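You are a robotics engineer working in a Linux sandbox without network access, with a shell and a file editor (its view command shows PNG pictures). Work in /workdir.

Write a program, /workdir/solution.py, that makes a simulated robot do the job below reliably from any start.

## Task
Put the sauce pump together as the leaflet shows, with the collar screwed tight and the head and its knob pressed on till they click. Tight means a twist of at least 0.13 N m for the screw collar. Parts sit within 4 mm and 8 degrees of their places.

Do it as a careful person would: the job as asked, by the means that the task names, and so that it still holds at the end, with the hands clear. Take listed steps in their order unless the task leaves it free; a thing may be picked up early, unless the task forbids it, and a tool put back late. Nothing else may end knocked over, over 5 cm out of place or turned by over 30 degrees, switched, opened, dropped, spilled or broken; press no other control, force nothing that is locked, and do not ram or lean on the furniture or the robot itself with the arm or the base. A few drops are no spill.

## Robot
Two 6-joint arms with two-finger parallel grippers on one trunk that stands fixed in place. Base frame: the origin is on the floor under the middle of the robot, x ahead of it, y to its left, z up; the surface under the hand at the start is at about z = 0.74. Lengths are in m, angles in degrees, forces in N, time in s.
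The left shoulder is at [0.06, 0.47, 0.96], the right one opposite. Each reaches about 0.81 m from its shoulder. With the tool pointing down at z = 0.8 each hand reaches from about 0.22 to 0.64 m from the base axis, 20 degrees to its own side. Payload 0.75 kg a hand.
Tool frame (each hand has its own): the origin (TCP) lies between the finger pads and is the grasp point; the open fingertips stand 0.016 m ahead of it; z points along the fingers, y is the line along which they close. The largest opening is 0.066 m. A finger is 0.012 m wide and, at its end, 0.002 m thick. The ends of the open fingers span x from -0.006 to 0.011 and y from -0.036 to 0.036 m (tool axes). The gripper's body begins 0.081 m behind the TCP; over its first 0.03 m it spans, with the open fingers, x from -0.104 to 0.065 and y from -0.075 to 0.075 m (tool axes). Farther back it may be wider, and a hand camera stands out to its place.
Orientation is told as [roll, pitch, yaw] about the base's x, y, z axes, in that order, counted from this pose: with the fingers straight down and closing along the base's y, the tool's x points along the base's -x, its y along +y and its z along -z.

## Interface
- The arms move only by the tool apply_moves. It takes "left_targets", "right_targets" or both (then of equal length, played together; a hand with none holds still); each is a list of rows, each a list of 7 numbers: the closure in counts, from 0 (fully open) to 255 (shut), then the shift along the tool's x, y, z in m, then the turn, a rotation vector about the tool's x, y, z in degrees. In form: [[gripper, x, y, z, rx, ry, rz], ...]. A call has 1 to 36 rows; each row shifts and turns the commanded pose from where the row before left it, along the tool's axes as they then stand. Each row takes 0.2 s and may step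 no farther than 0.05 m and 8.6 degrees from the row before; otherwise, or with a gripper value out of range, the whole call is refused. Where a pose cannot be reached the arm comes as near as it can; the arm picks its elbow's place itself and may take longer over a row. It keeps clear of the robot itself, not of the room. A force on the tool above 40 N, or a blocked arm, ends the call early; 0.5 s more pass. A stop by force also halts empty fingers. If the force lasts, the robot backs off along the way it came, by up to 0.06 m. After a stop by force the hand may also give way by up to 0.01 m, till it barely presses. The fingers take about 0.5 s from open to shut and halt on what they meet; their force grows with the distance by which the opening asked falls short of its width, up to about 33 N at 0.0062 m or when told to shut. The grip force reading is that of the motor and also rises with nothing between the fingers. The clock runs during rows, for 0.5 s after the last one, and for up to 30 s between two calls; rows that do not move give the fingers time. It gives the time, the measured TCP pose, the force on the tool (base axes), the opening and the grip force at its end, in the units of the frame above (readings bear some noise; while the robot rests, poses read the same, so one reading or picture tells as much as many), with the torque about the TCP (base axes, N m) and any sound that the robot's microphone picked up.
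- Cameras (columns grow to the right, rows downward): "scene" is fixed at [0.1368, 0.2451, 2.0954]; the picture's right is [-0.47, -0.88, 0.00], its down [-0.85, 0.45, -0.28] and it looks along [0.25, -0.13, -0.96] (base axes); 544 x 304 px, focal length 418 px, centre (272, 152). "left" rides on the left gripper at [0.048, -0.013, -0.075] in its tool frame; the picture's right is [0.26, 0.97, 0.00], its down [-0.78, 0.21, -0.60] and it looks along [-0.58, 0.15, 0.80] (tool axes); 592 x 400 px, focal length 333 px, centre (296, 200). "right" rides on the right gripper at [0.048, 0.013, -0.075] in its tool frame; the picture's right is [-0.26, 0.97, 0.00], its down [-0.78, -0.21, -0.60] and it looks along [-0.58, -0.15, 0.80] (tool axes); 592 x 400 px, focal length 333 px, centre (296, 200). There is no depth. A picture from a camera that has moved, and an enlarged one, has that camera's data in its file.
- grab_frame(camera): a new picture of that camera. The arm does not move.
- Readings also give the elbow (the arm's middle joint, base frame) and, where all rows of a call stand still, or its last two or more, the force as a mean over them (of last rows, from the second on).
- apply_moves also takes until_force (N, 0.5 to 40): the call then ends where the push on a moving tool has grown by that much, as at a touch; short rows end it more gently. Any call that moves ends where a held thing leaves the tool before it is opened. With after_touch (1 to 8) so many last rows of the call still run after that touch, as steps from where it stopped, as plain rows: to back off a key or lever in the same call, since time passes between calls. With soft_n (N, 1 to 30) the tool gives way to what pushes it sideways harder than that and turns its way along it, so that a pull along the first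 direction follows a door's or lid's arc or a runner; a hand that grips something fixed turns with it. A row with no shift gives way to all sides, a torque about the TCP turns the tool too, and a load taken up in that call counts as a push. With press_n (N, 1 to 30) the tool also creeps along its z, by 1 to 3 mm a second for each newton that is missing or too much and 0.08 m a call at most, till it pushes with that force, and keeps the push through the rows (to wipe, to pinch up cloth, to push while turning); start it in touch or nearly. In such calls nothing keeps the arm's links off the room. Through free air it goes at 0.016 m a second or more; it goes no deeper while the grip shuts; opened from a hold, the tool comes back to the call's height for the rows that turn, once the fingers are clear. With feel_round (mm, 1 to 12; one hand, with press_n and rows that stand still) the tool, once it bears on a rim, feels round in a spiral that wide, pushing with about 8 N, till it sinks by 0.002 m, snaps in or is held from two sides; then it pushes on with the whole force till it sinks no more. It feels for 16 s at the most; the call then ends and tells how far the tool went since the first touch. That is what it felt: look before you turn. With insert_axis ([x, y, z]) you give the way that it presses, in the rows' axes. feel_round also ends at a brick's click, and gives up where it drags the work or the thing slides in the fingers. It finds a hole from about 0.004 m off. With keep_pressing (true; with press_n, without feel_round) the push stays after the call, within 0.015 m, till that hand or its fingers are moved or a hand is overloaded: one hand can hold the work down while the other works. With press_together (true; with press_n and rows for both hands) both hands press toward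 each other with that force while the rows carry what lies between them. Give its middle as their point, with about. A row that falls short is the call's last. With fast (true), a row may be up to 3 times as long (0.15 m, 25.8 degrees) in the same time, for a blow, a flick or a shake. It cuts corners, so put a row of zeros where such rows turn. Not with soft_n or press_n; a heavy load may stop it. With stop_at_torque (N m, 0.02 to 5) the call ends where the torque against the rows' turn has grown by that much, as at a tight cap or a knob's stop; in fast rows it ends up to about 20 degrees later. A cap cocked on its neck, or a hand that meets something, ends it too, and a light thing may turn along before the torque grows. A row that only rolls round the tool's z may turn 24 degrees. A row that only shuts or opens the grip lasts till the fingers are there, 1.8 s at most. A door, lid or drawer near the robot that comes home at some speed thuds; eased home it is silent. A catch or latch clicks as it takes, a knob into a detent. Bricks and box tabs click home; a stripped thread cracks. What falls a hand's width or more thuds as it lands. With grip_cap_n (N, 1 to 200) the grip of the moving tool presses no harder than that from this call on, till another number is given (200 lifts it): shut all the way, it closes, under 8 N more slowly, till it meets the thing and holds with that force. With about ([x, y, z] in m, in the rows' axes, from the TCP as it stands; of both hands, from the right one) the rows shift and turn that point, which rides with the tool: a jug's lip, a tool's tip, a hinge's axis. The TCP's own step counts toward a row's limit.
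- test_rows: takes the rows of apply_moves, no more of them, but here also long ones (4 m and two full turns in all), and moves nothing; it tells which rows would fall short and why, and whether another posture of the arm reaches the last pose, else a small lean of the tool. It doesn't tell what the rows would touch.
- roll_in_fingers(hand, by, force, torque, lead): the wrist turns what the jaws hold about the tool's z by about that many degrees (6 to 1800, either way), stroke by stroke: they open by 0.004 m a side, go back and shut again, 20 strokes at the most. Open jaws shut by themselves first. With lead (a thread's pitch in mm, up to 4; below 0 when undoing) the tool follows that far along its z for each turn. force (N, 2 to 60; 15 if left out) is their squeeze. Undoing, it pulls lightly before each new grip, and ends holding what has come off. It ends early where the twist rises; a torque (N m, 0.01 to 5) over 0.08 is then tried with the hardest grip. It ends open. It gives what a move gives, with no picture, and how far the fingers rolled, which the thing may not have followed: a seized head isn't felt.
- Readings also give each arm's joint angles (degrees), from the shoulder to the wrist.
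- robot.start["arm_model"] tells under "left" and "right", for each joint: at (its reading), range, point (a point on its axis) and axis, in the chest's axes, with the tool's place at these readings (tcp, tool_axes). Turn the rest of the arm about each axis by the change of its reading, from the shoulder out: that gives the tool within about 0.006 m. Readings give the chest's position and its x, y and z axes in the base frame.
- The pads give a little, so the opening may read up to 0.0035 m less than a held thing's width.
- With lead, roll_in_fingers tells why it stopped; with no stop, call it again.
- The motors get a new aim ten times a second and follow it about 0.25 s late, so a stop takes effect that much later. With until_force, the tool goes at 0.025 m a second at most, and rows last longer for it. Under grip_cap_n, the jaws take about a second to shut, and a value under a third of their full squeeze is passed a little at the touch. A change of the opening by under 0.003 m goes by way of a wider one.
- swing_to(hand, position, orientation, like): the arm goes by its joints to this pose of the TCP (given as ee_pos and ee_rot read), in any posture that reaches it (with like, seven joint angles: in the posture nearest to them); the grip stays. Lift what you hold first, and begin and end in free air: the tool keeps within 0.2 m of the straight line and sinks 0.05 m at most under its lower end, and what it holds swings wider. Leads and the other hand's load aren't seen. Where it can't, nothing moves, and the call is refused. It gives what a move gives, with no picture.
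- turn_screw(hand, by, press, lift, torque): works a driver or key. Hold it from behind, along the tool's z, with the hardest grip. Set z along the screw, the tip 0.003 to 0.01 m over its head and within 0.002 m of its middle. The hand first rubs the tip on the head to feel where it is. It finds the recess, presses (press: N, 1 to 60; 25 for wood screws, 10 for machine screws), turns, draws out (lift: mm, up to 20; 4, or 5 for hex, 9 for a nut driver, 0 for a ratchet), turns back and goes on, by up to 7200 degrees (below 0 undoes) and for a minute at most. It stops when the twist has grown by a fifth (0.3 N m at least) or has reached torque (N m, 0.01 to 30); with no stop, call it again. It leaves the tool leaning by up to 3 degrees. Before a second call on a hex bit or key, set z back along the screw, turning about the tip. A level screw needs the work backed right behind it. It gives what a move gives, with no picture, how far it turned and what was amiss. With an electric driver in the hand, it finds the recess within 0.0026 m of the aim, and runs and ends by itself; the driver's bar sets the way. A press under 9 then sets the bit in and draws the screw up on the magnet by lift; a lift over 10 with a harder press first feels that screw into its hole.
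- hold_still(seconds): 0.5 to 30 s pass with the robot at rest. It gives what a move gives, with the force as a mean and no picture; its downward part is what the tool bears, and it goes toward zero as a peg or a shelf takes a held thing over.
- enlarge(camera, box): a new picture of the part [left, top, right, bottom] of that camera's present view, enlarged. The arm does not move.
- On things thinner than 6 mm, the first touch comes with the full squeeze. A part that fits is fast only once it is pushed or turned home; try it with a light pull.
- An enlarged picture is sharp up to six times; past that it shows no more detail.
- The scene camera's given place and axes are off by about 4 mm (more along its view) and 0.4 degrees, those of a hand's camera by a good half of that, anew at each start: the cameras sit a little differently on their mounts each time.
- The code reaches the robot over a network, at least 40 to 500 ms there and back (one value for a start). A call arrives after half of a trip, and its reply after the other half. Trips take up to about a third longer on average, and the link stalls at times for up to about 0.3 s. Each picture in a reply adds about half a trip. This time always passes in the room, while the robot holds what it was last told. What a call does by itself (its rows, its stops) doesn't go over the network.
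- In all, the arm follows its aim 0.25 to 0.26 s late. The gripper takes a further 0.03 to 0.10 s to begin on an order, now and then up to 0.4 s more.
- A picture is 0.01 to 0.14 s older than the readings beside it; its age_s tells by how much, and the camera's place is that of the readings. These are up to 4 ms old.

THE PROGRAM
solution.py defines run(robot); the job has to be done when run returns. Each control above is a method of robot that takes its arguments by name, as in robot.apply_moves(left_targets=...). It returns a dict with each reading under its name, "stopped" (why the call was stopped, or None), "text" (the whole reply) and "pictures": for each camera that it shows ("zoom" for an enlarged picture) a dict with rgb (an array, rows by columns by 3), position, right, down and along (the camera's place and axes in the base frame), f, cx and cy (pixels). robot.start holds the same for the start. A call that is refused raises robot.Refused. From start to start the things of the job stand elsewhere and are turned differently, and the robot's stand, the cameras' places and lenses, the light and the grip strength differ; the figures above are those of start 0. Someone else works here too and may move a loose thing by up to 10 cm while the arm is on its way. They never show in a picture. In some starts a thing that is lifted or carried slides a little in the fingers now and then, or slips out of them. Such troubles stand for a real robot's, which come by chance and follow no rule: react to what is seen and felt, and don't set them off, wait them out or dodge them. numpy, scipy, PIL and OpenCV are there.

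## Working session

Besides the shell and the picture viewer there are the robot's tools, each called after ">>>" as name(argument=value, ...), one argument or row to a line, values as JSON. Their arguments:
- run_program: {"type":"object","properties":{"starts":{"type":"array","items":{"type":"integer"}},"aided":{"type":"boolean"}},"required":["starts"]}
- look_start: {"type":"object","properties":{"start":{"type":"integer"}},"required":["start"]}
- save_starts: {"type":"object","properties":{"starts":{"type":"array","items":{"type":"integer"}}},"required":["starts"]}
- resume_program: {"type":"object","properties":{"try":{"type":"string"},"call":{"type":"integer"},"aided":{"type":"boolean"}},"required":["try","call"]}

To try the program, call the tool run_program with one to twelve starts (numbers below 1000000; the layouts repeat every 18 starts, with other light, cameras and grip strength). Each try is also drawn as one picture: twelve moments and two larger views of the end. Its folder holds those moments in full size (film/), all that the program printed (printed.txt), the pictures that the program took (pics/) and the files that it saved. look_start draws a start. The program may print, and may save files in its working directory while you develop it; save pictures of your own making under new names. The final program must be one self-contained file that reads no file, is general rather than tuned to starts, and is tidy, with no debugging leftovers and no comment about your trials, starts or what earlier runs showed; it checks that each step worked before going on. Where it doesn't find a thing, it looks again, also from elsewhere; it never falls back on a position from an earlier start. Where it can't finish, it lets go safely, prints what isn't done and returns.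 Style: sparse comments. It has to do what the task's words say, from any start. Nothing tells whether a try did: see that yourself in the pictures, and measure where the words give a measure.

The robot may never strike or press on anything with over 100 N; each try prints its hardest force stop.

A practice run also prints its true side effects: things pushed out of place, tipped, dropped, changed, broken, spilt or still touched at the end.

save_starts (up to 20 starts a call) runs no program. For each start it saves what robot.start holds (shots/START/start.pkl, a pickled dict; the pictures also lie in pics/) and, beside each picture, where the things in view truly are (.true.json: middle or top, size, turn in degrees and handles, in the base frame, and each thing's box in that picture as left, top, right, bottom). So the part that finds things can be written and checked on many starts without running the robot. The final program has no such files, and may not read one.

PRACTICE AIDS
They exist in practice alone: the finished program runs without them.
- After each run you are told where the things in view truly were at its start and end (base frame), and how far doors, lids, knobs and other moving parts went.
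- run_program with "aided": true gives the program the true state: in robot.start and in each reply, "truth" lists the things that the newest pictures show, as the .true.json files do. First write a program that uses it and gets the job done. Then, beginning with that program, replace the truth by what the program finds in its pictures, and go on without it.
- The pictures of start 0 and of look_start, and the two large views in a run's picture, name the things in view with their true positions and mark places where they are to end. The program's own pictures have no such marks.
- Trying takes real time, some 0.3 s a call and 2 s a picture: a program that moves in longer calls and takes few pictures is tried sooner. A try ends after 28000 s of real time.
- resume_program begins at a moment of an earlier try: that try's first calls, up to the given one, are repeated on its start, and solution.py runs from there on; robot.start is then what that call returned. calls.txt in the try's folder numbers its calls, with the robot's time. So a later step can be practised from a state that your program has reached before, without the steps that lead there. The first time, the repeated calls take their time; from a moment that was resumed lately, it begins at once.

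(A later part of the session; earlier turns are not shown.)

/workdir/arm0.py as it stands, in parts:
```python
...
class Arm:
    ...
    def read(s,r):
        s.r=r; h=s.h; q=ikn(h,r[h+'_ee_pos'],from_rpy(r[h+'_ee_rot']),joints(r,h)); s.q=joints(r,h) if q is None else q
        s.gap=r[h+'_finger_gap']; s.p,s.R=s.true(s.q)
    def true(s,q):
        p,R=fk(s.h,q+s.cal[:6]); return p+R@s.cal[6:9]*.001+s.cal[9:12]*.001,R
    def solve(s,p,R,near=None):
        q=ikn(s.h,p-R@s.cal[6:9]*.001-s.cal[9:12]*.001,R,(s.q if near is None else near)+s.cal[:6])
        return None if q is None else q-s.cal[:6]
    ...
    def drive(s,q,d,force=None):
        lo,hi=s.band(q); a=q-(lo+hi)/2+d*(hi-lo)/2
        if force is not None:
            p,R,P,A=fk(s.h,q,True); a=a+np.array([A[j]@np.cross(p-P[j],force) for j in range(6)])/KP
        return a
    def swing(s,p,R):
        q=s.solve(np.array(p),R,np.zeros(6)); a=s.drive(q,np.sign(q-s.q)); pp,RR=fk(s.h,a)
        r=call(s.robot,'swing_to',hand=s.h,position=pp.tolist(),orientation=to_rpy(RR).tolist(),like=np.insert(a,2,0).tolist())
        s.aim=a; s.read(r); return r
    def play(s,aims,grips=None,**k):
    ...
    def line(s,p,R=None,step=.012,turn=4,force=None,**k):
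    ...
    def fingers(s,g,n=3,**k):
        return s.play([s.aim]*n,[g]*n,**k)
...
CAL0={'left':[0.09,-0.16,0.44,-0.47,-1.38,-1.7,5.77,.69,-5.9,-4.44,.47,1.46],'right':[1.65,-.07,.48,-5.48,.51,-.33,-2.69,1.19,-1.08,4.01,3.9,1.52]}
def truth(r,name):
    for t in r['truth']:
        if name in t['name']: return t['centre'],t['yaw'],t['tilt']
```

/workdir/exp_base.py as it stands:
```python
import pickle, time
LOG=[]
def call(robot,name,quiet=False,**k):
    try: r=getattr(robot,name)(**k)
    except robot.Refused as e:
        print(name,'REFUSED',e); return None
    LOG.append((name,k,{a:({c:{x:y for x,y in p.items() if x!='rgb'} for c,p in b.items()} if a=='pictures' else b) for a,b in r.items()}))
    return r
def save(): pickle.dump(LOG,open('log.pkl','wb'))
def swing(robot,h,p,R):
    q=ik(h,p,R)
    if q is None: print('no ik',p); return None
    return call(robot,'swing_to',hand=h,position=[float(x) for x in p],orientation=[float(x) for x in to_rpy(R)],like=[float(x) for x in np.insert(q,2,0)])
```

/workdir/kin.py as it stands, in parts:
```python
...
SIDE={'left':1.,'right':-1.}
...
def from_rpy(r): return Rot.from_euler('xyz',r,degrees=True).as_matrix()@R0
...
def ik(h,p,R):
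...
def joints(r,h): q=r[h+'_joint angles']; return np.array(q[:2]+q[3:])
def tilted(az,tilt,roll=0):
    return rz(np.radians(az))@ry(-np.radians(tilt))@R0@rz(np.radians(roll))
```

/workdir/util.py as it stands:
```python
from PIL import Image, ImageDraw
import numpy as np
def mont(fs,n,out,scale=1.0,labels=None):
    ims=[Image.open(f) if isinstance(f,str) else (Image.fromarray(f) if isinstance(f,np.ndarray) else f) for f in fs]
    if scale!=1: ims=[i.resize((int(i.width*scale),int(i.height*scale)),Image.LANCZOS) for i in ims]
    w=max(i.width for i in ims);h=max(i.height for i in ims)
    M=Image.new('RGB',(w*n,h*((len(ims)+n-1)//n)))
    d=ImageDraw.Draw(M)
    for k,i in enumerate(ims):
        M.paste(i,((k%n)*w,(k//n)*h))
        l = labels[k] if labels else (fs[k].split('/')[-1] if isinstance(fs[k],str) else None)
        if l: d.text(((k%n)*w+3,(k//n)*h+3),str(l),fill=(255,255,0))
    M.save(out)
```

View /workdir/pics/m1.png

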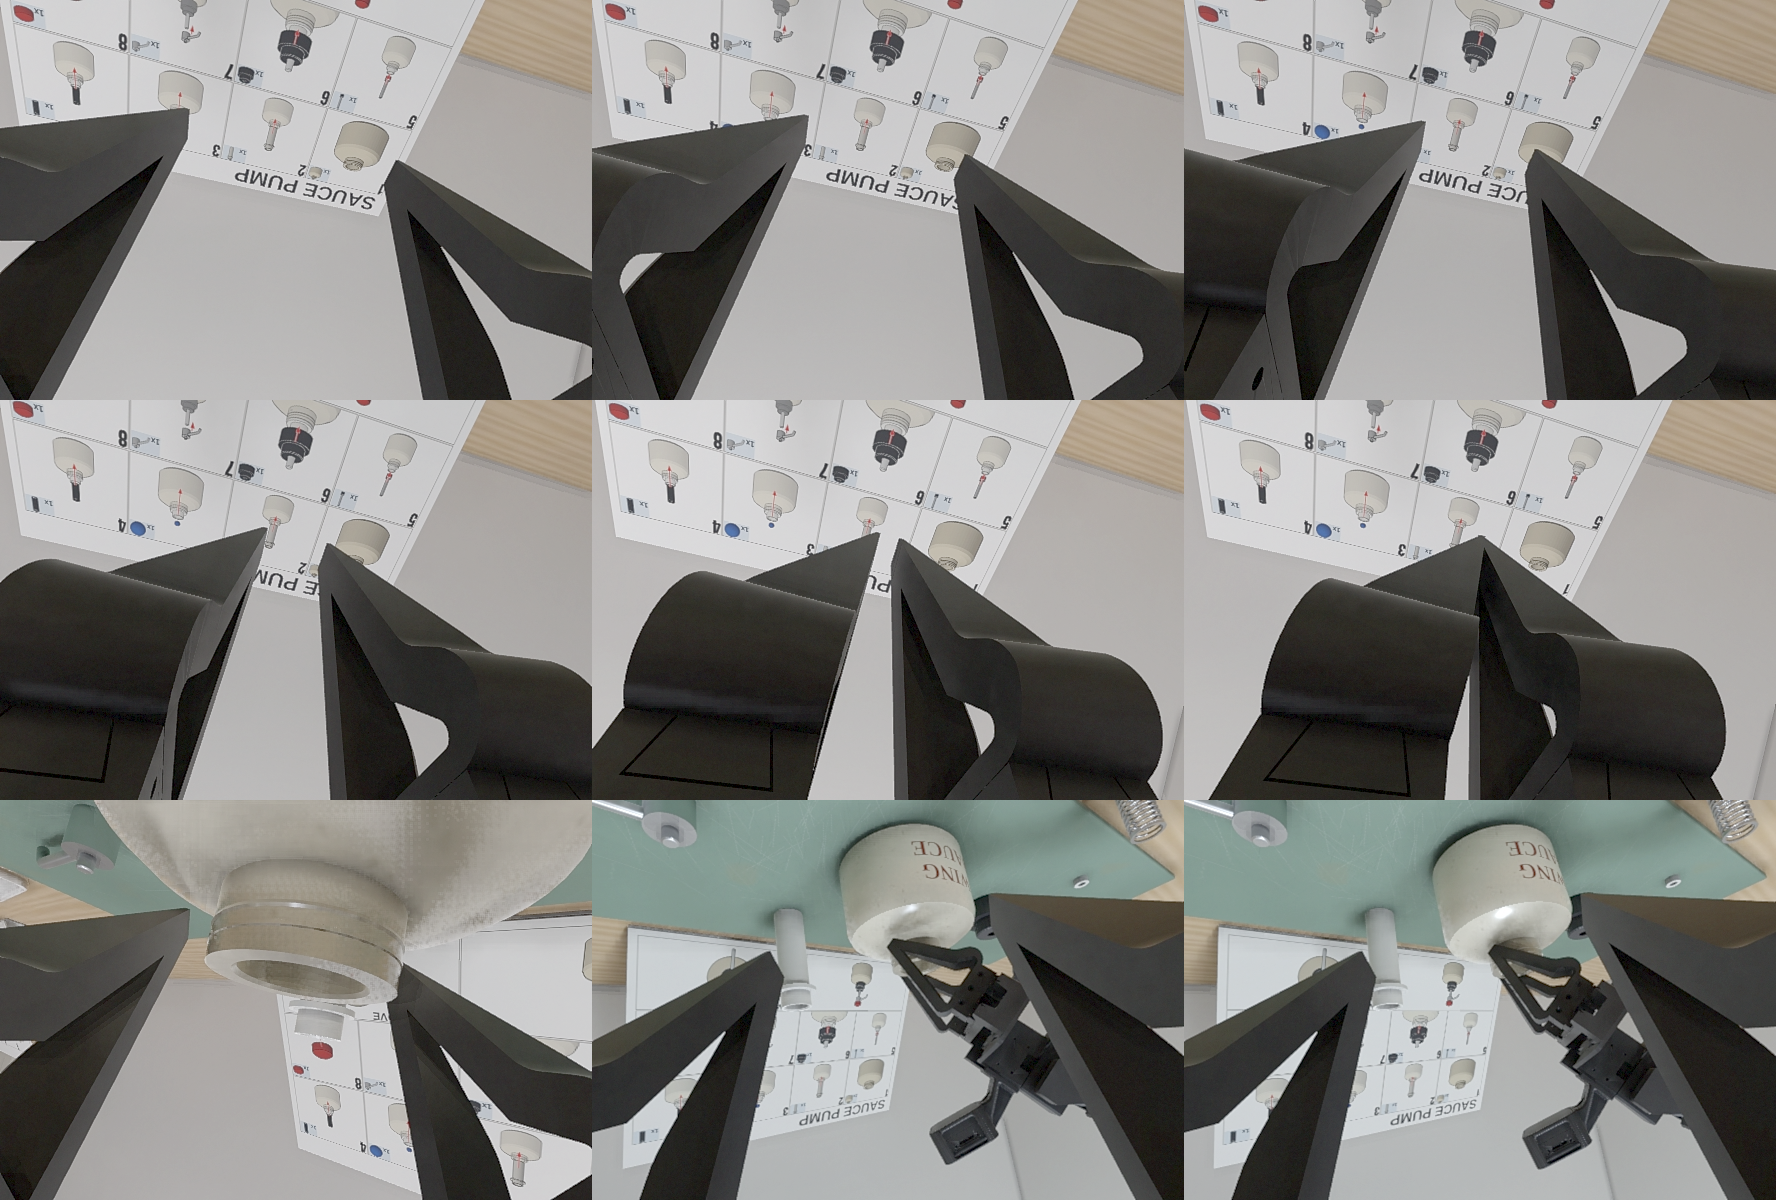

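```bash
cd /workdir; cat > an6.py <<'EOF'
from kin import *
import pickle,sys
np.set_printoptions(precision=2,suppress=True,linewidth=200,floatmode='fixed',sign=' ')
L=pickle.load(open(sys.argv[1]+'/log.pkl','rb')); h='left'; prev=None
for i,(n,k,r) in enumerate(L):
    if n=='swing_to' and k['hand']==h: p=np.array(k['position']);R=from_rpy(k['orientation'])
    elif n=='apply_moves' and h+'_targets' in k:
        for row in k[h+'_targets']: p=p+R@row[1:4]; R=R@Rot.from_rotvec(row[4:],degrees=True).as_matrix()
    else: continue
    a=ik(h,p,R); q=joints(r,h); q2=ik(h,r[h+'_ee_pos'],from_rpy(r[h+'_ee_rot']))
    if prev is not None and 14<i<38: print(i,'da',a-prev[0],'dq',q2-prev[1],'e',q2-a,'j',(q-q2)[[0,1,2,4]])
    prev=a,q2
EOF
python3 an6.py runs/007_start0
```

```text
15 da [ 0.00  2.52 -1.19 -0.10  1.08  0.01] dq [-0.04 -0.10  0.19  0.08 -0.08 -0.31] e [ 0.12  0.17  1.41 -0.18 -0.86  0.19] j [-0.02  0.20 -0.26  0.20]
16 da [ 0.07  0.14 -0.24 -0.13  0.24  0.36] dq [-0.05  0.23 -0.59  0.40  0.95 -0.21] e [-0.01  0.27  1.06  0.35 -0.15 -0.37] j [ 0.04  0.17 -0.17  0.05]
17 da [ 0.16 -1.29 -0.04 -0.28 -0.94  0.14] dq [-0.01 -0.03 -0.30 -0.33 -0.26  0.10] e [-0.17  1.53  0.79  0.30  0.53 -0.41] j [-0.05  0.20 -0.17  0.01]
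18 da [ 0.03  0.47  1.08  0.14 -0.08  0.10] dq [ 0.00 -0.01  0.60  0.02 -0.58 -0.02] e [-0.20  1.05  0.31  0.17  0.02 -0.52] j [ 0.05  0.21 -0.27  0.09]
19 da [ 0.03  0.24 -0.94 -0.03  0.78  0.11] dq [ 0.02 -0.01  0.11 -0.01  0.00  0.03] e [-0.22  0.80  1.35  0.18 -0.76 -0.60] j [ 0.03  0.22 -0.28  0.19]
20 da [ 0.01  0.16 -0.24  0.03  0.24  0.09] dq [ 0.03  0.02 -0.86 -0.05  1.04  0.08] e [-0.20  0.66  0.73  0.11  0.04 -0.61] j [ 0.01  0.20 -0.22  0.15]
21 da [-0.11 -0.32  0.96  0.10 -0.78 -0.17] dq [ 0.00  0.03 -0.14  0.06  0.20  0.03] e [-0.08  1.00 -0.36  0.07  1.03 -0.41] j [ 0.00  0.18 -0.18  0.05]
22 da [-0.01 -0.47  0.24 -0.10 -0.24 -0.08] dq [-0.03  0.01  0.62 -0.08 -0.92 -0.12] e [-0.10  1.48  0.02  0.09  0.35 -0.44] j [ 0.03  0.17 -0.20  0.17]
23 da [ 0.24  1.44 -1.19 -0.26  0.79  0.49] dq [ 0.21  0.06  0.02 -0.29  0.00  0.62] e [-0.13  0.11  1.23  0.06 -0.44 -0.32] j [ 0.02  0.11 -0.22  0.17]
24 da [-0.33  0.10 -0.21  0.48  0.08 -0.80] dq [-0.07  0.25 -0.27  0.35  0.11 -0.27] e [ 0.12  0.26  1.17 -0.07 -0.40  0.21] j [-0.01  0.16 -0.16  0.05]
25 da [ 0.12 -2.76 -0.05 -0.53 -0.33  0.34] dq [-0.01 -0.23 -0.31 -0.20  0.05 -0.06] e [-0.00  2.80  0.90  0.26 -0.02 -0.19] j [-0.00  0.18 -0.14  0.10]
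26 da [ 0.02  2.71  1.16  0.24 -0.18  0.13] dq [-0.01  0.19  0.18  0.05  0.13 -0.03] e [-0.04  0.28 -0.08  0.06  0.28 -0.36] j [ 0.01  0.09 -0.12  0.07]
27 da [-0.78 -1.27  0.58  1.11 -0.87 -1.73] dq [-0.57  0.05  0.42  0.85 -0.35 -1.29] e [ 0.18  1.60 -0.23 -0.19  0.80  0.09] j [-0.02  0.15 -0.15  0.02]
28 da [-0.03 -0.75  0.11 -0.11 -0.24  0.59] dq [-0.07 -0.03  0.01  0.00 -0.09  0.31] e [ 0.14  2.32 -0.33 -0.08  0.95 -0.19] j [ 0.05  0.18 -0.15  0.11]
29 da [ 1.31 -1.10  0.64 -1.74 -0.18  2.00] dq [ 1.02 -0.51  0.83 -1.75 -0.74  2.30] e [-0.14  2.90 -0.14 -0.09  0.39  0.10] j [ 0.02  0.09 -0.09 -0.05]
30 da [-0.24  0.27 -1.26  0.44  1.22 -0.56] dq [-0.09 -0.05 -0.50  0.83  0.95 -1.13] e [ 0.01  2.59  0.62  0.30  0.12 -0.47] j [ 0.02  0.14 -0.18  0.09]
31 da [ 0.39 -0.69  2.66 -0.48 -2.06  0.66] dq [ 0.12 -0.25  1.48 -0.21 -1.23  0.40] e [-0.27  3.02 -0.56  0.57  0.95 -0.73] j [ 0.00  0.19 -0.26  0.12]
32 da [ 0.07 -0.10  0.22 -0.24 -0.22  0.24] dq [ 0.10 -0.38  0.90 -0.37 -0.92  0.38] e [-0.24  2.74  0.11  0.43  0.25 -0.58] j [-0.00  0.17 -0.16  0.04]
33 da [-0.10  2.71 -1.19 -0.07  0.96  0.09] dq [ 0.06  0.20 -0.30  0.14  0.59  0.16] e [-0.08  0.23  1.00  0.65 -0.12 -0.52] j [-0.06  0.17 -0.26  0.15]
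34 da [-0.27 -0.96 -0.13 -0.18 -0.47 -0.21] dq [-0.04  0.25 -0.77 -1.09  0.26  0.55] e [ 0.15  1.43  0.36 -0.26  0.61  0.24] j [-0.03  0.12 -0.09 -0.01]
35 da [ 0.16 -1.62  1.08  0.48 -0.25 -0.21] dq [-0.01 -0.14  0.70  0.37 -0.69  0.10] e [-0.02  2.92 -0.01 -0.37  0.17  0.55] j [-0.01  0.16 -0.09  0.08]
36 da [ 0.06 -0.05 -0.84  0.24  0.70 -0.24] dq [-0.03 -0.13 -0.13  0.70  0.56 -0.83] e [-0.11  2.84  0.69  0.09  0.03 -0.05] j [ 0.02  0.19 -0.16  0.12]
37 da [ 0.00  0.00  0.00  0.00  0.00  0.00] dq [ 0.03 -0.11 -0.06 -0.58  0.09  0.38] e [-0.07  2.73  0.63 -0.50  0.12  0.33] j [-0.02  0.20 -0.20  0.03]
```

```bash
cd /workdir; cat > e4.py <<'EOF'
def run(robot):
    np.set_printoptions(precision=2,suppress=True,linewidth=160,floatmode='fixed',sign=' ')
    L=Arm(robot,'left',CAL0['left']); Rr=Arm(robot,'right',CAL0['right'])
    Rr.swing([0.3,-0.35,1.0],tilted(20,20))
    R=tilted(-46,45); p=np.array([.505,.01,.95]); L.swing(p,R)
    q=L.solve(p,R); rng=np.random.default_rng(0)
    print('down dq',L.solve(p-[0,0,.01],R)-q)
    for name,d,back,pat in (('A',[1,1,1,1,-1,1],[.7,0,2.0,0,2.0,0],[1,1,.5,0,0]),('B',[1,1,1,1,-1,1],[.7,3.5,2.2,1.5,2.2,1.5],[1,1,.5,0,0]),('C',[1,1,1,1,-1,1],[.7,3.5,2.2,1.5,2.2,1.5],[1,1,0,0,0])):
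        d=np.array(d); back=np.array(back); E=[];X=[]
        for i in range(8):
            qq=q+rng.normal(0,.1,6)*[1,1,1,0,1,0]
            a=L.drive(qq,d)
            L.play([a-d*back*s for s in pat]); e1=L.q-qq; x=L.p-L.true(qq)[0]
            if i>=6: L.read(call(robot,'hold_still',seconds=2)); print('creep',L.q-qq-e1,(L.p-L.true(qq)[0]-x)*1000)
            E.append(e1); X.append(x*1000)
        print(name,np.mean(E[1:],0),np.std(E[1:],0),np.mean(X[1:],0),np.std(X[1:],0))
    save()
EOF
cat kin.py exp_base.py arm0.py e4.py > solution.py
```

```text
(no output)
```

>>> run_program(
  starts=[0],
  aided=true,
)

```text
start 0: the program ran to its end; ended at 66 s after 32 calls; force stops 0; side effects: none; picture: runs/008_start0/film.png
truly, at the start (base frame, m): pump barrel middle [0.628, -0.06, 0.806], turned 132.0 degrees; valve ball middle [0.549, 0.345, 0.758], turned -34.0 degrees; pump spring middle [0.343, 0.125, 0.77], turned -33.0 degrees; pump plunger middle [0.535, 0.25, 0.8], turned -90.0 degrees; screw collar middle [0.525, 0.169, 0.771], turned -20.0 degrees; pump head middle [0.507, -0.213, 0.768], turned -5.0 degrees; push knob middle [0.353, 0.001, 0.75], turned 101.0 degrees; sauce crock middle [0.505, 0.01, 0.804], turned -90.0 degrees; green prep board middle [0.535, 0.01, 0.749], turned -90.0 degrees; brown drumette middle [0.47, -0.438, 0.758], turned -176.0 degrees
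truly, at the end (base frame, m): pump barrel middle [0.628, -0.06, 0.806], turned 132.0 degrees; valve ball middle [0.549, 0.345, 0.758], turned -34.0 degrees; pump spring middle [0.343, 0.125, 0.77], turned -33.0 degrees; pump plunger middle [0.535, 0.25, 0.8], turned -90.0 degrees; screw collar middle [0.525, 0.169, 0.771], turned -20.0 degrees; pump head middle [0.507, -0.213, 0.768], turned -5.0 degrees; push knob middle [0.353, 0.001, 0.75], turned 101.0 degrees; sauce crock middle [0.505, 0.01, 0.804], turned -90.0 degrees; green prep board middle [0.535, 0.01, 0.749], turned -90.0 degrees; brown drumette middle [0.47, -0.438, 0.758], turned -176.0 degrees; leaflet middle [0.818, -0.001, 0.873], turned -91.0 degrees; yellow drumette middle [0.47, -0.499, 0.759], turned -2.0 degrees; oblong dish middle [0.47, -0.5, 0.746], turned 180.0 degrees; red drumette middle [0.47, -0.562, 0.758], turned 176.0 degrees
down dq [ 0.00  0.61  0.90  0.02 -1.52 -0.03]
creep [ 0.00  0.02  0.15  0.14 -0.07 -0.19] [-0.48  0.12 -1.19]
creep [ 0.05 -0.06  0.23 -0.12 -0.16  0.07] [-0.61  0.10 -0.60]
A [-0.04  0.25  0.17  0.34 -0.22  0.19] [ 0.06  0.09  0.17  0.19  0.18  0.19] [-0.22  0.01 -3.55] [ 0.46  0.38  1.29]
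creep [-0.00  0.09 -0.00  0.02  0.11 -0.01] [-0.19  0.20 -1.28]
creep [ 0.03  0.05  0.00 -0.04  0.05  0.06] [-0.30 -0.10 -0.69]
B [ 0.02 -0.13  0.36  0.22 -0.39  0.07] [ 0.06  0.14  0.26  0.27  0.28  0.32] [-0.69 -0.14 -0.27] [ 0.42  0.70  0.41]
creep [ 0.03  0.02  0.15 -0.03 -0.07  0.05] [-0.50  0.10 -1.19]
creep [ 0.04  0.00  0.07 -0.05  0.03  0.07] [-0.50 -0.00 -0.59]
C [-0.07 -0.06  0.29  0.61 -0.33 -0.36] [ 0.08  0.07  0.14  0.19  0.14  0.30] [-0.38  0.04 -0.65] [ 0.49  0.64  0.58]
```

```bash
cd /workdir; cat > arm1.py <<'EOF'
CAMP={'left':np.array([.048,-.0135,-.0745]),'right':np.array([.048,.0135,-.0745])}
CAMR={'left':np.array([[0.2555,-0.7754,-0.5774],[0.9668,0.2049,0.153],[0,-0.5973,0.802]]),'right':np.array([[-0.2555,-0.7754,-0.5774],[0.9668,-0.2049,-0.153],[0,-0.5973,0.802]])}
UPV=np.array([0,0,1.])
def radial(a,p): return np.degrees(np.arctan2(p[1]-.47*SIDE[a.h],p[0]-.06))
def stroke(a,p,R,tol=.0005,n=6):
    q=a.solve(p,R); d=np.sign(a.solve(p-[0,0,.01],R)-q); d[[0,3,5]]=1
    back=np.array([.7,3.5,2.2,1.5,2.2,1.5]); fix=np.zeros(6)
    for i in range(n):
        aim=a.drive(q,d)-fix
        a.play([aim-d*back*s for s in (1,1,.3,0,0)]); e=a.p-p
        if np.hypot(*e[:2])<tol and abs(e[2])<.0015: break
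        fix+=(a.q-q)*.7/(1+.4*i)
    print('  stroke',i+1,e*1000)
def watch(o,t,dist=.24,tilt=42):
    R=tilted(radial(o,t)-SIDE[o.h]*9,tilt); p=t-R@CAMR[o.h][:,2]*dist-R@CAMP[o.h]
    o.swing(p,R)
def zoom(o,t,size):
    D=(t-o.p-o.R@CAMP[o.h])@(o.R@CAMR[o.h]); u=np.array([296,200])+333*D[:2]/D[2]; w=333*size/D[2]/2
    return call(o.robot,'enlarge',camera=o.h,box=[int(max(u[0]-w*1.48,0)),int(max(u[1]-w,0)),int(min(u[0]+w*1.48,592)),int(min(u[1]+w,400))])
def pick(a,name,g,width,ahead=0.,az=None):
    R=tilted(radial(a,g) if az is None else az,45); p=g-R[:,2]*ahead
    a.grip=int(np.clip(255*(1-(width+.022)/.066),0,255))
    a.swing(p+[0,0,.13]-R[:,2]*.02,R); a.fingers(a.grip,1)
    a.line(p+[0,0,.03],R); call(a.robot,'grab_frame',camera=a.h); a.line(p,R,step=.006); 
    print(name,'at',(a.p-p)*1000); a.fingers(255,5); print('  gap',a.gap,(a.p-p)*1000)
    off=a.R.T@(g-a.p)
    a.line([a.p[0],a.p[1],1.0],R,step=.02); r=call(a.robot,'grab_frame',camera=a.h); print('  lifted',truth(r,name),a.p+a.R@off,a.gap)
    return off
def park(a): a.swing([0.3,0.3*SIDE[a.h],1.05],tilted(-20*SIDE[a.h],20))
def insert(a,o,name,off,below,ztop,depth,C,az=None):
    R=tilted(radial(a,C) if az is None else az,45); p=np.array([C[0],C[1],ztop+below])-R@off
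    a.swing(p+[0,0,.05],R); watch(o,np.array([C[0],C[1],ztop+.02]))
    stroke(a,p+[0,0,.003],R); call(a.robot,'grab_frame',camera=a.h)
    r=zoom(o,np.array([C[0],C[1],ztop+.01]),.08); print('  over',truth(r,name))
    q=a.q.copy(); q[1]+=.7; a.play([a.drive(q,np.array([0,1,0,0,0,0]))]*2); print('  enter',(a.p-p)*1000)
    if depth>.005: a.line(p-[0,0,depth],R,step=.005); print('  down',(a.p-p)*1000,a.r[a.h+'_wrist_force'])
    r=zoom(o,np.array([C[0],C[1],ztop+.01]),.08); print('  in',truth(r,name))
    return p,R
def release(a,o,name,C,ztop):
    a.fingers(int(np.clip(255*(1-(a.gap+.016)/.066),0,255)),4)
    a.line(a.p-a.R[:,2]*.05+[0,0,.02]); r=zoom(o,np.array([C[0],C[1],ztop]),.1); print('  end',truth(r,name),'calls',len(LOG))
EOF
cat > e5.py <<'EOF'
def run(robot):
    np.set_printoptions(precision=4,suppress=True,linewidth=160,floatmode='fixed',sign=' ')
    L=Arm(robot,'left',CAL0['left']); Rr=Arm(robot,'right',CAL0['right']); C=np.array([.505,.01,.75])
    try:
        park(L)
        off=pick(Rr,'barrel',np.array([.628,-.06,.815]),.044)
        insert(Rr,L,'barrel',off,.065,.858,.045,C); release(Rr,L,'barrel',C,.87); park(Rr)
        off=pick(L,'ball',np.array([.549,.345,.76]),.016,.006); off+=L.R.T@[0,0,-.002]
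        insert(L,Rr,'ball',off,.018,.874,0,C); release(L,Rr,'ball',C,.87)
        off=pick(L,'spring',np.array([.343,.125,.79]),.022)
        insert(L,Rr,'spring',off,.05,.874,.03,C); release(L,Rr,'spring',C,.87)
        off=pick(L,'plunger',np.array([.535,.25,.825]),.016)
        insert(L,Rr,'plunger',off,.075,.874,.035,C); release(L,Rr,'plunger',C,.89)
    finally: save()
EOF
cat kin.py exp_base.py arm0.py arm1.py e5.py > solution.py
```

```text
(no output)
```

>>> run_program(
  starts=[0],
  aided=true,
)

```text
start 0: the program ran to its end; ended at 131 s after 90 calls; force stops 0; side effects: none; picture: runs/009_start0/film.png
truly, at the start (base frame, m): pump barrel middle [0.628, -0.06, 0.806], turned 132.0 degrees; valve ball middle [0.549, 0.345, 0.758], turned -34.0 degrees; pump spring middle [0.343, 0.125, 0.77], turned -33.0 degrees; pump plunger middle [0.535, 0.25, 0.8], turned -90.0 degrees; screw collar middle [0.525, 0.169, 0.771], turned -20.0 degrees; pump head middle [0.507, -0.213, 0.768], turned -5.0 degrees; push knob middle [0.353, 0.001, 0.75], turned 101.0 degrees; sauce crock middle [0.505, 0.01, 0.804], turned -90.0 degrees; green prep board middle [0.535, 0.01, 0.749], turned -90.0 degrees; brown drumette middle [0.47, -0.438, 0.758], turned -176.0 degrees
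truly, at the end (base frame, m): pump barrel middle [0.505, 0.011, 0.822], turned 155.0 degrees; pump spring middle [0.343, 0.125, 0.77], turned -33.0 degrees; pump plunger middle [0.506, 0.013, 0.838], turned -106.0 degrees; screw collar middle [0.525, 0.169, 0.771], turned -20.0 degrees; pump head middle [0.507, -0.213, 0.768], turned -5.0 degrees; push knob middle [0.353, 0.001, 0.75], turned 101.0 degrees; sauce crock middle [0.505, 0.01, 0.804], turned -90.0 degrees; green prep board middle [0.535, 0.01, 0.749], turned -90.0 degrees; leaflet middle [0.818, -0.001, 0.873], turned -91.0 degrees; brown drumette middle [0.47, -0.438, 0.758], turned -176.0 degrees; yellow drumette middle [0.47, -0.499, 0.759], turned -2.0 degrees; oblong dish middle [0.47, -0.5, 0.746], turned 180.0 degrees
barrel at [ 1.2263 -0.2302  1.1550]
  gap 0.0312 [ 1.5912  0.1250  0.2950]
  lifted ([0.629, -0.062, 0.99], 132.0, 1) [ 0.6271 -0.0607  0.9996] 0.0311
  stroke 6 [ 0.2552 -0.1473  0.2389]
  over ([0.508, 0.009, 0.917], 150.0, 3)
  enter [-0.3004 -0.1434 -1.1674]
  down [ -2.3801   2.0160 -42.8117] [-2.9, -1.6, 7.7]
  in ([0.506, 0.011, 0.872], 150.0, 3)
  end ([0.506, 0.009, 0.822], 153.0, 0) calls 25
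ball at [ 2.8591 -1.3904  4.4176]
  gap 0.0092 [ 4.9450  1.7823  4.6922]
  lifted ([0.547, 0.348, 0.988], -25.0, 5) [ 0.5478  0.3461  0.9894] 0.0091
STOPPED stopped in row 3 (left hand): the held thing left the tool; the commanded pose is now the measured one
  stroke 6 [ 1.0402 -0.3955  3.1712]
  over ([0.506, 0.009, 0.78], 89.0, 73)
  enter [ 1.5625  1.9313  1.8918]
  in ([0.506, 0.009, 0.78], 89.0, 73)
  end ([0.506, 0.009, 0.78], 89.0, 73) calls 49
spring at [-9.6374  8.2964 77.9798]
  gap 0.0 [-10.0713   8.1224  77.5528]
  lifted ([0.343, 0.125, 0.77], -33.0, 0) [ 0.3329  0.1316  0.9993] 0.0
  stroke 3 [ 0.3137 -0.0399 -0.1869]
  over ([0.343, 0.125, 0.77], -33.0, 0)
  enter [  1.7391  -0.4565 -10.3737]
  down [  1.7806   0.8211 -37.4079] [0.5, 0.4, 2.0]
  in ([0.343, 0.125, 0.77], -33.0, 0)
  end ([0.343, 0.125, 0.77], -33.0, 0) calls 70
plunger at [ 1.4402  2.2362  0.3424]
  gap 0.0073 [ 1.4481  2.7113  0.0125]
  lifted ([0.536, 0.253, 0.972], -90.0, 2) [ 0.5358  0.2522  0.9965] 0.0073
  stroke 2 [-0.0835  0.3595 -1.4877]
  over ([0.506, 0.012, 0.925], -108.0, 1)
  enter [-0.9283  0.0850 -7.3179]
  down [ -0.9101  -0.1535 -37.2735] [1.6, -1.1, 1.3]
  in ([0.505, 0.012, 0.886], -108.0, 1)
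  end ([0.506, 0.013, 0.838], -106.0, 3) calls 90
```

```bash
cd /workdir; cat > last.py <<'EOF'
import sys,glob
from util import *
d=sorted(glob.glob('runs/*'))[-1] if len(sys.argv)<4 else glob.glob('runs/'+sys.argv[3]+'*')[0]
fs=sorted(glob.glob(d+'/pics/*.png'))[3:]
mont(fs,int(sys.argv[1]),'pics/m1.png',float(sys.argv[2]))
EOF
python3 last.py 6 0.55
```

```text
(no output)
```

View /workdir/pics/m1.png

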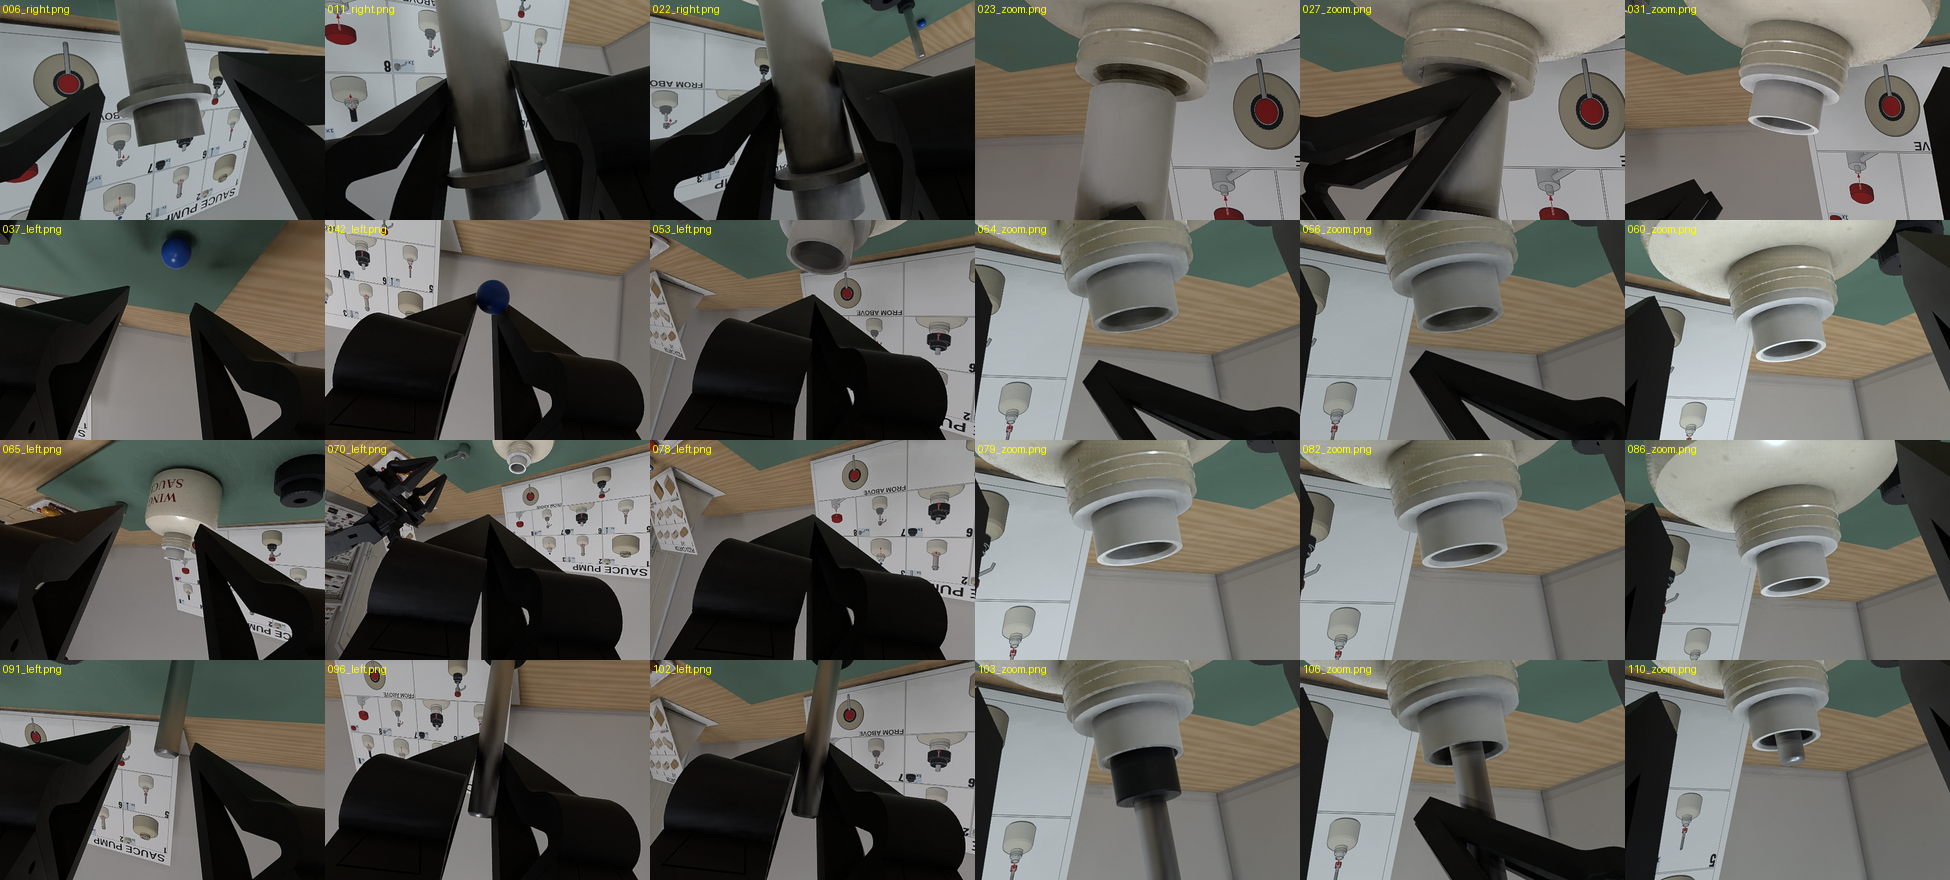

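```bash
cd /workdir; python3 -c "
import pickle
L=pickle.load(open('runs/009_start0/log.pkl','rb'))
std=set(L[0][2])
for i,(n,k,r) in enumerate(L):
    ex={a:b for a,b in r.items() if a not in std and 'allow' not in a and 'mean' not in a and 'zoom' not in a and a!='taken' and 'times' not in a}
    if ex: print(i,n,ex)
    if 49<=i<=55 and 'left_ee_pos' in r: print(i,n,r['time'],r['left_ee_pos'],r['left_joint angles'],r['left_wrist_force'])
"; python3 -c "
from util import *
from PIL import Image
d='runs/009_start0/pics/'
mont([np.uint8(255*(np.array(Image.open(d+f).convert('RGB'))/255)**.6) for f in ('011_right.png','096_left.png','106_zoom.png')],3,'pics/m1.png')
"
```

```text
38 apply_moves {'stopped in row 3 (left hand)': 'the held thing left the tool; the commanded pose is now the measured one'}
49 swing_to 75.4 [0.3422, 0.1302, 0.9271] [50.2, 1.7, 0.0, 126.5, 2.2, 8.5, -0.1] [3.0, -2.1, -0.3]
50 apply_moves 77.0 [0.3411, 0.1301, 0.9269] [50.2, 1.7, 0.0, 126.6, 3.0, 8.4, -0.9] [-0.6, 0.7, 0.1]
51 apply_moves {'left hand out of reach, approached as far as the arm can': "row 3 (row 3: the arm can't take that pose from this posture; short by 0.004 m and 0.0 degrees)"}
51 apply_moves 78.4 [0.3417, 0.1265, 0.896] [50.5, 6.5, 0.0, 128.0, 9.9, 2.3, -7.7] [1.1, -0.2, 2.5]
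53 apply_moves 83.5 [0.3429, 0.1274, 0.8643] [50.3, 11.4, 0.0, 129.5, -5.4, -4.2, 7.6] [-0.2, 0.0, 2.1]
54 apply_moves 85.3 [0.3426, 0.1273, 0.8639] [50.3, 11.5, 0.0, 129.6, -6.6, -4.6, 8.8] [-0.3, -1.4, 1.5]
55 apply_moves 88.1 [0.3317, 0.1326, 1.0742] [50.7, -11.0, 0.0, 109.5, 1.6, 39.0, 1.1] [0.0, -0.1, -3.5]
```

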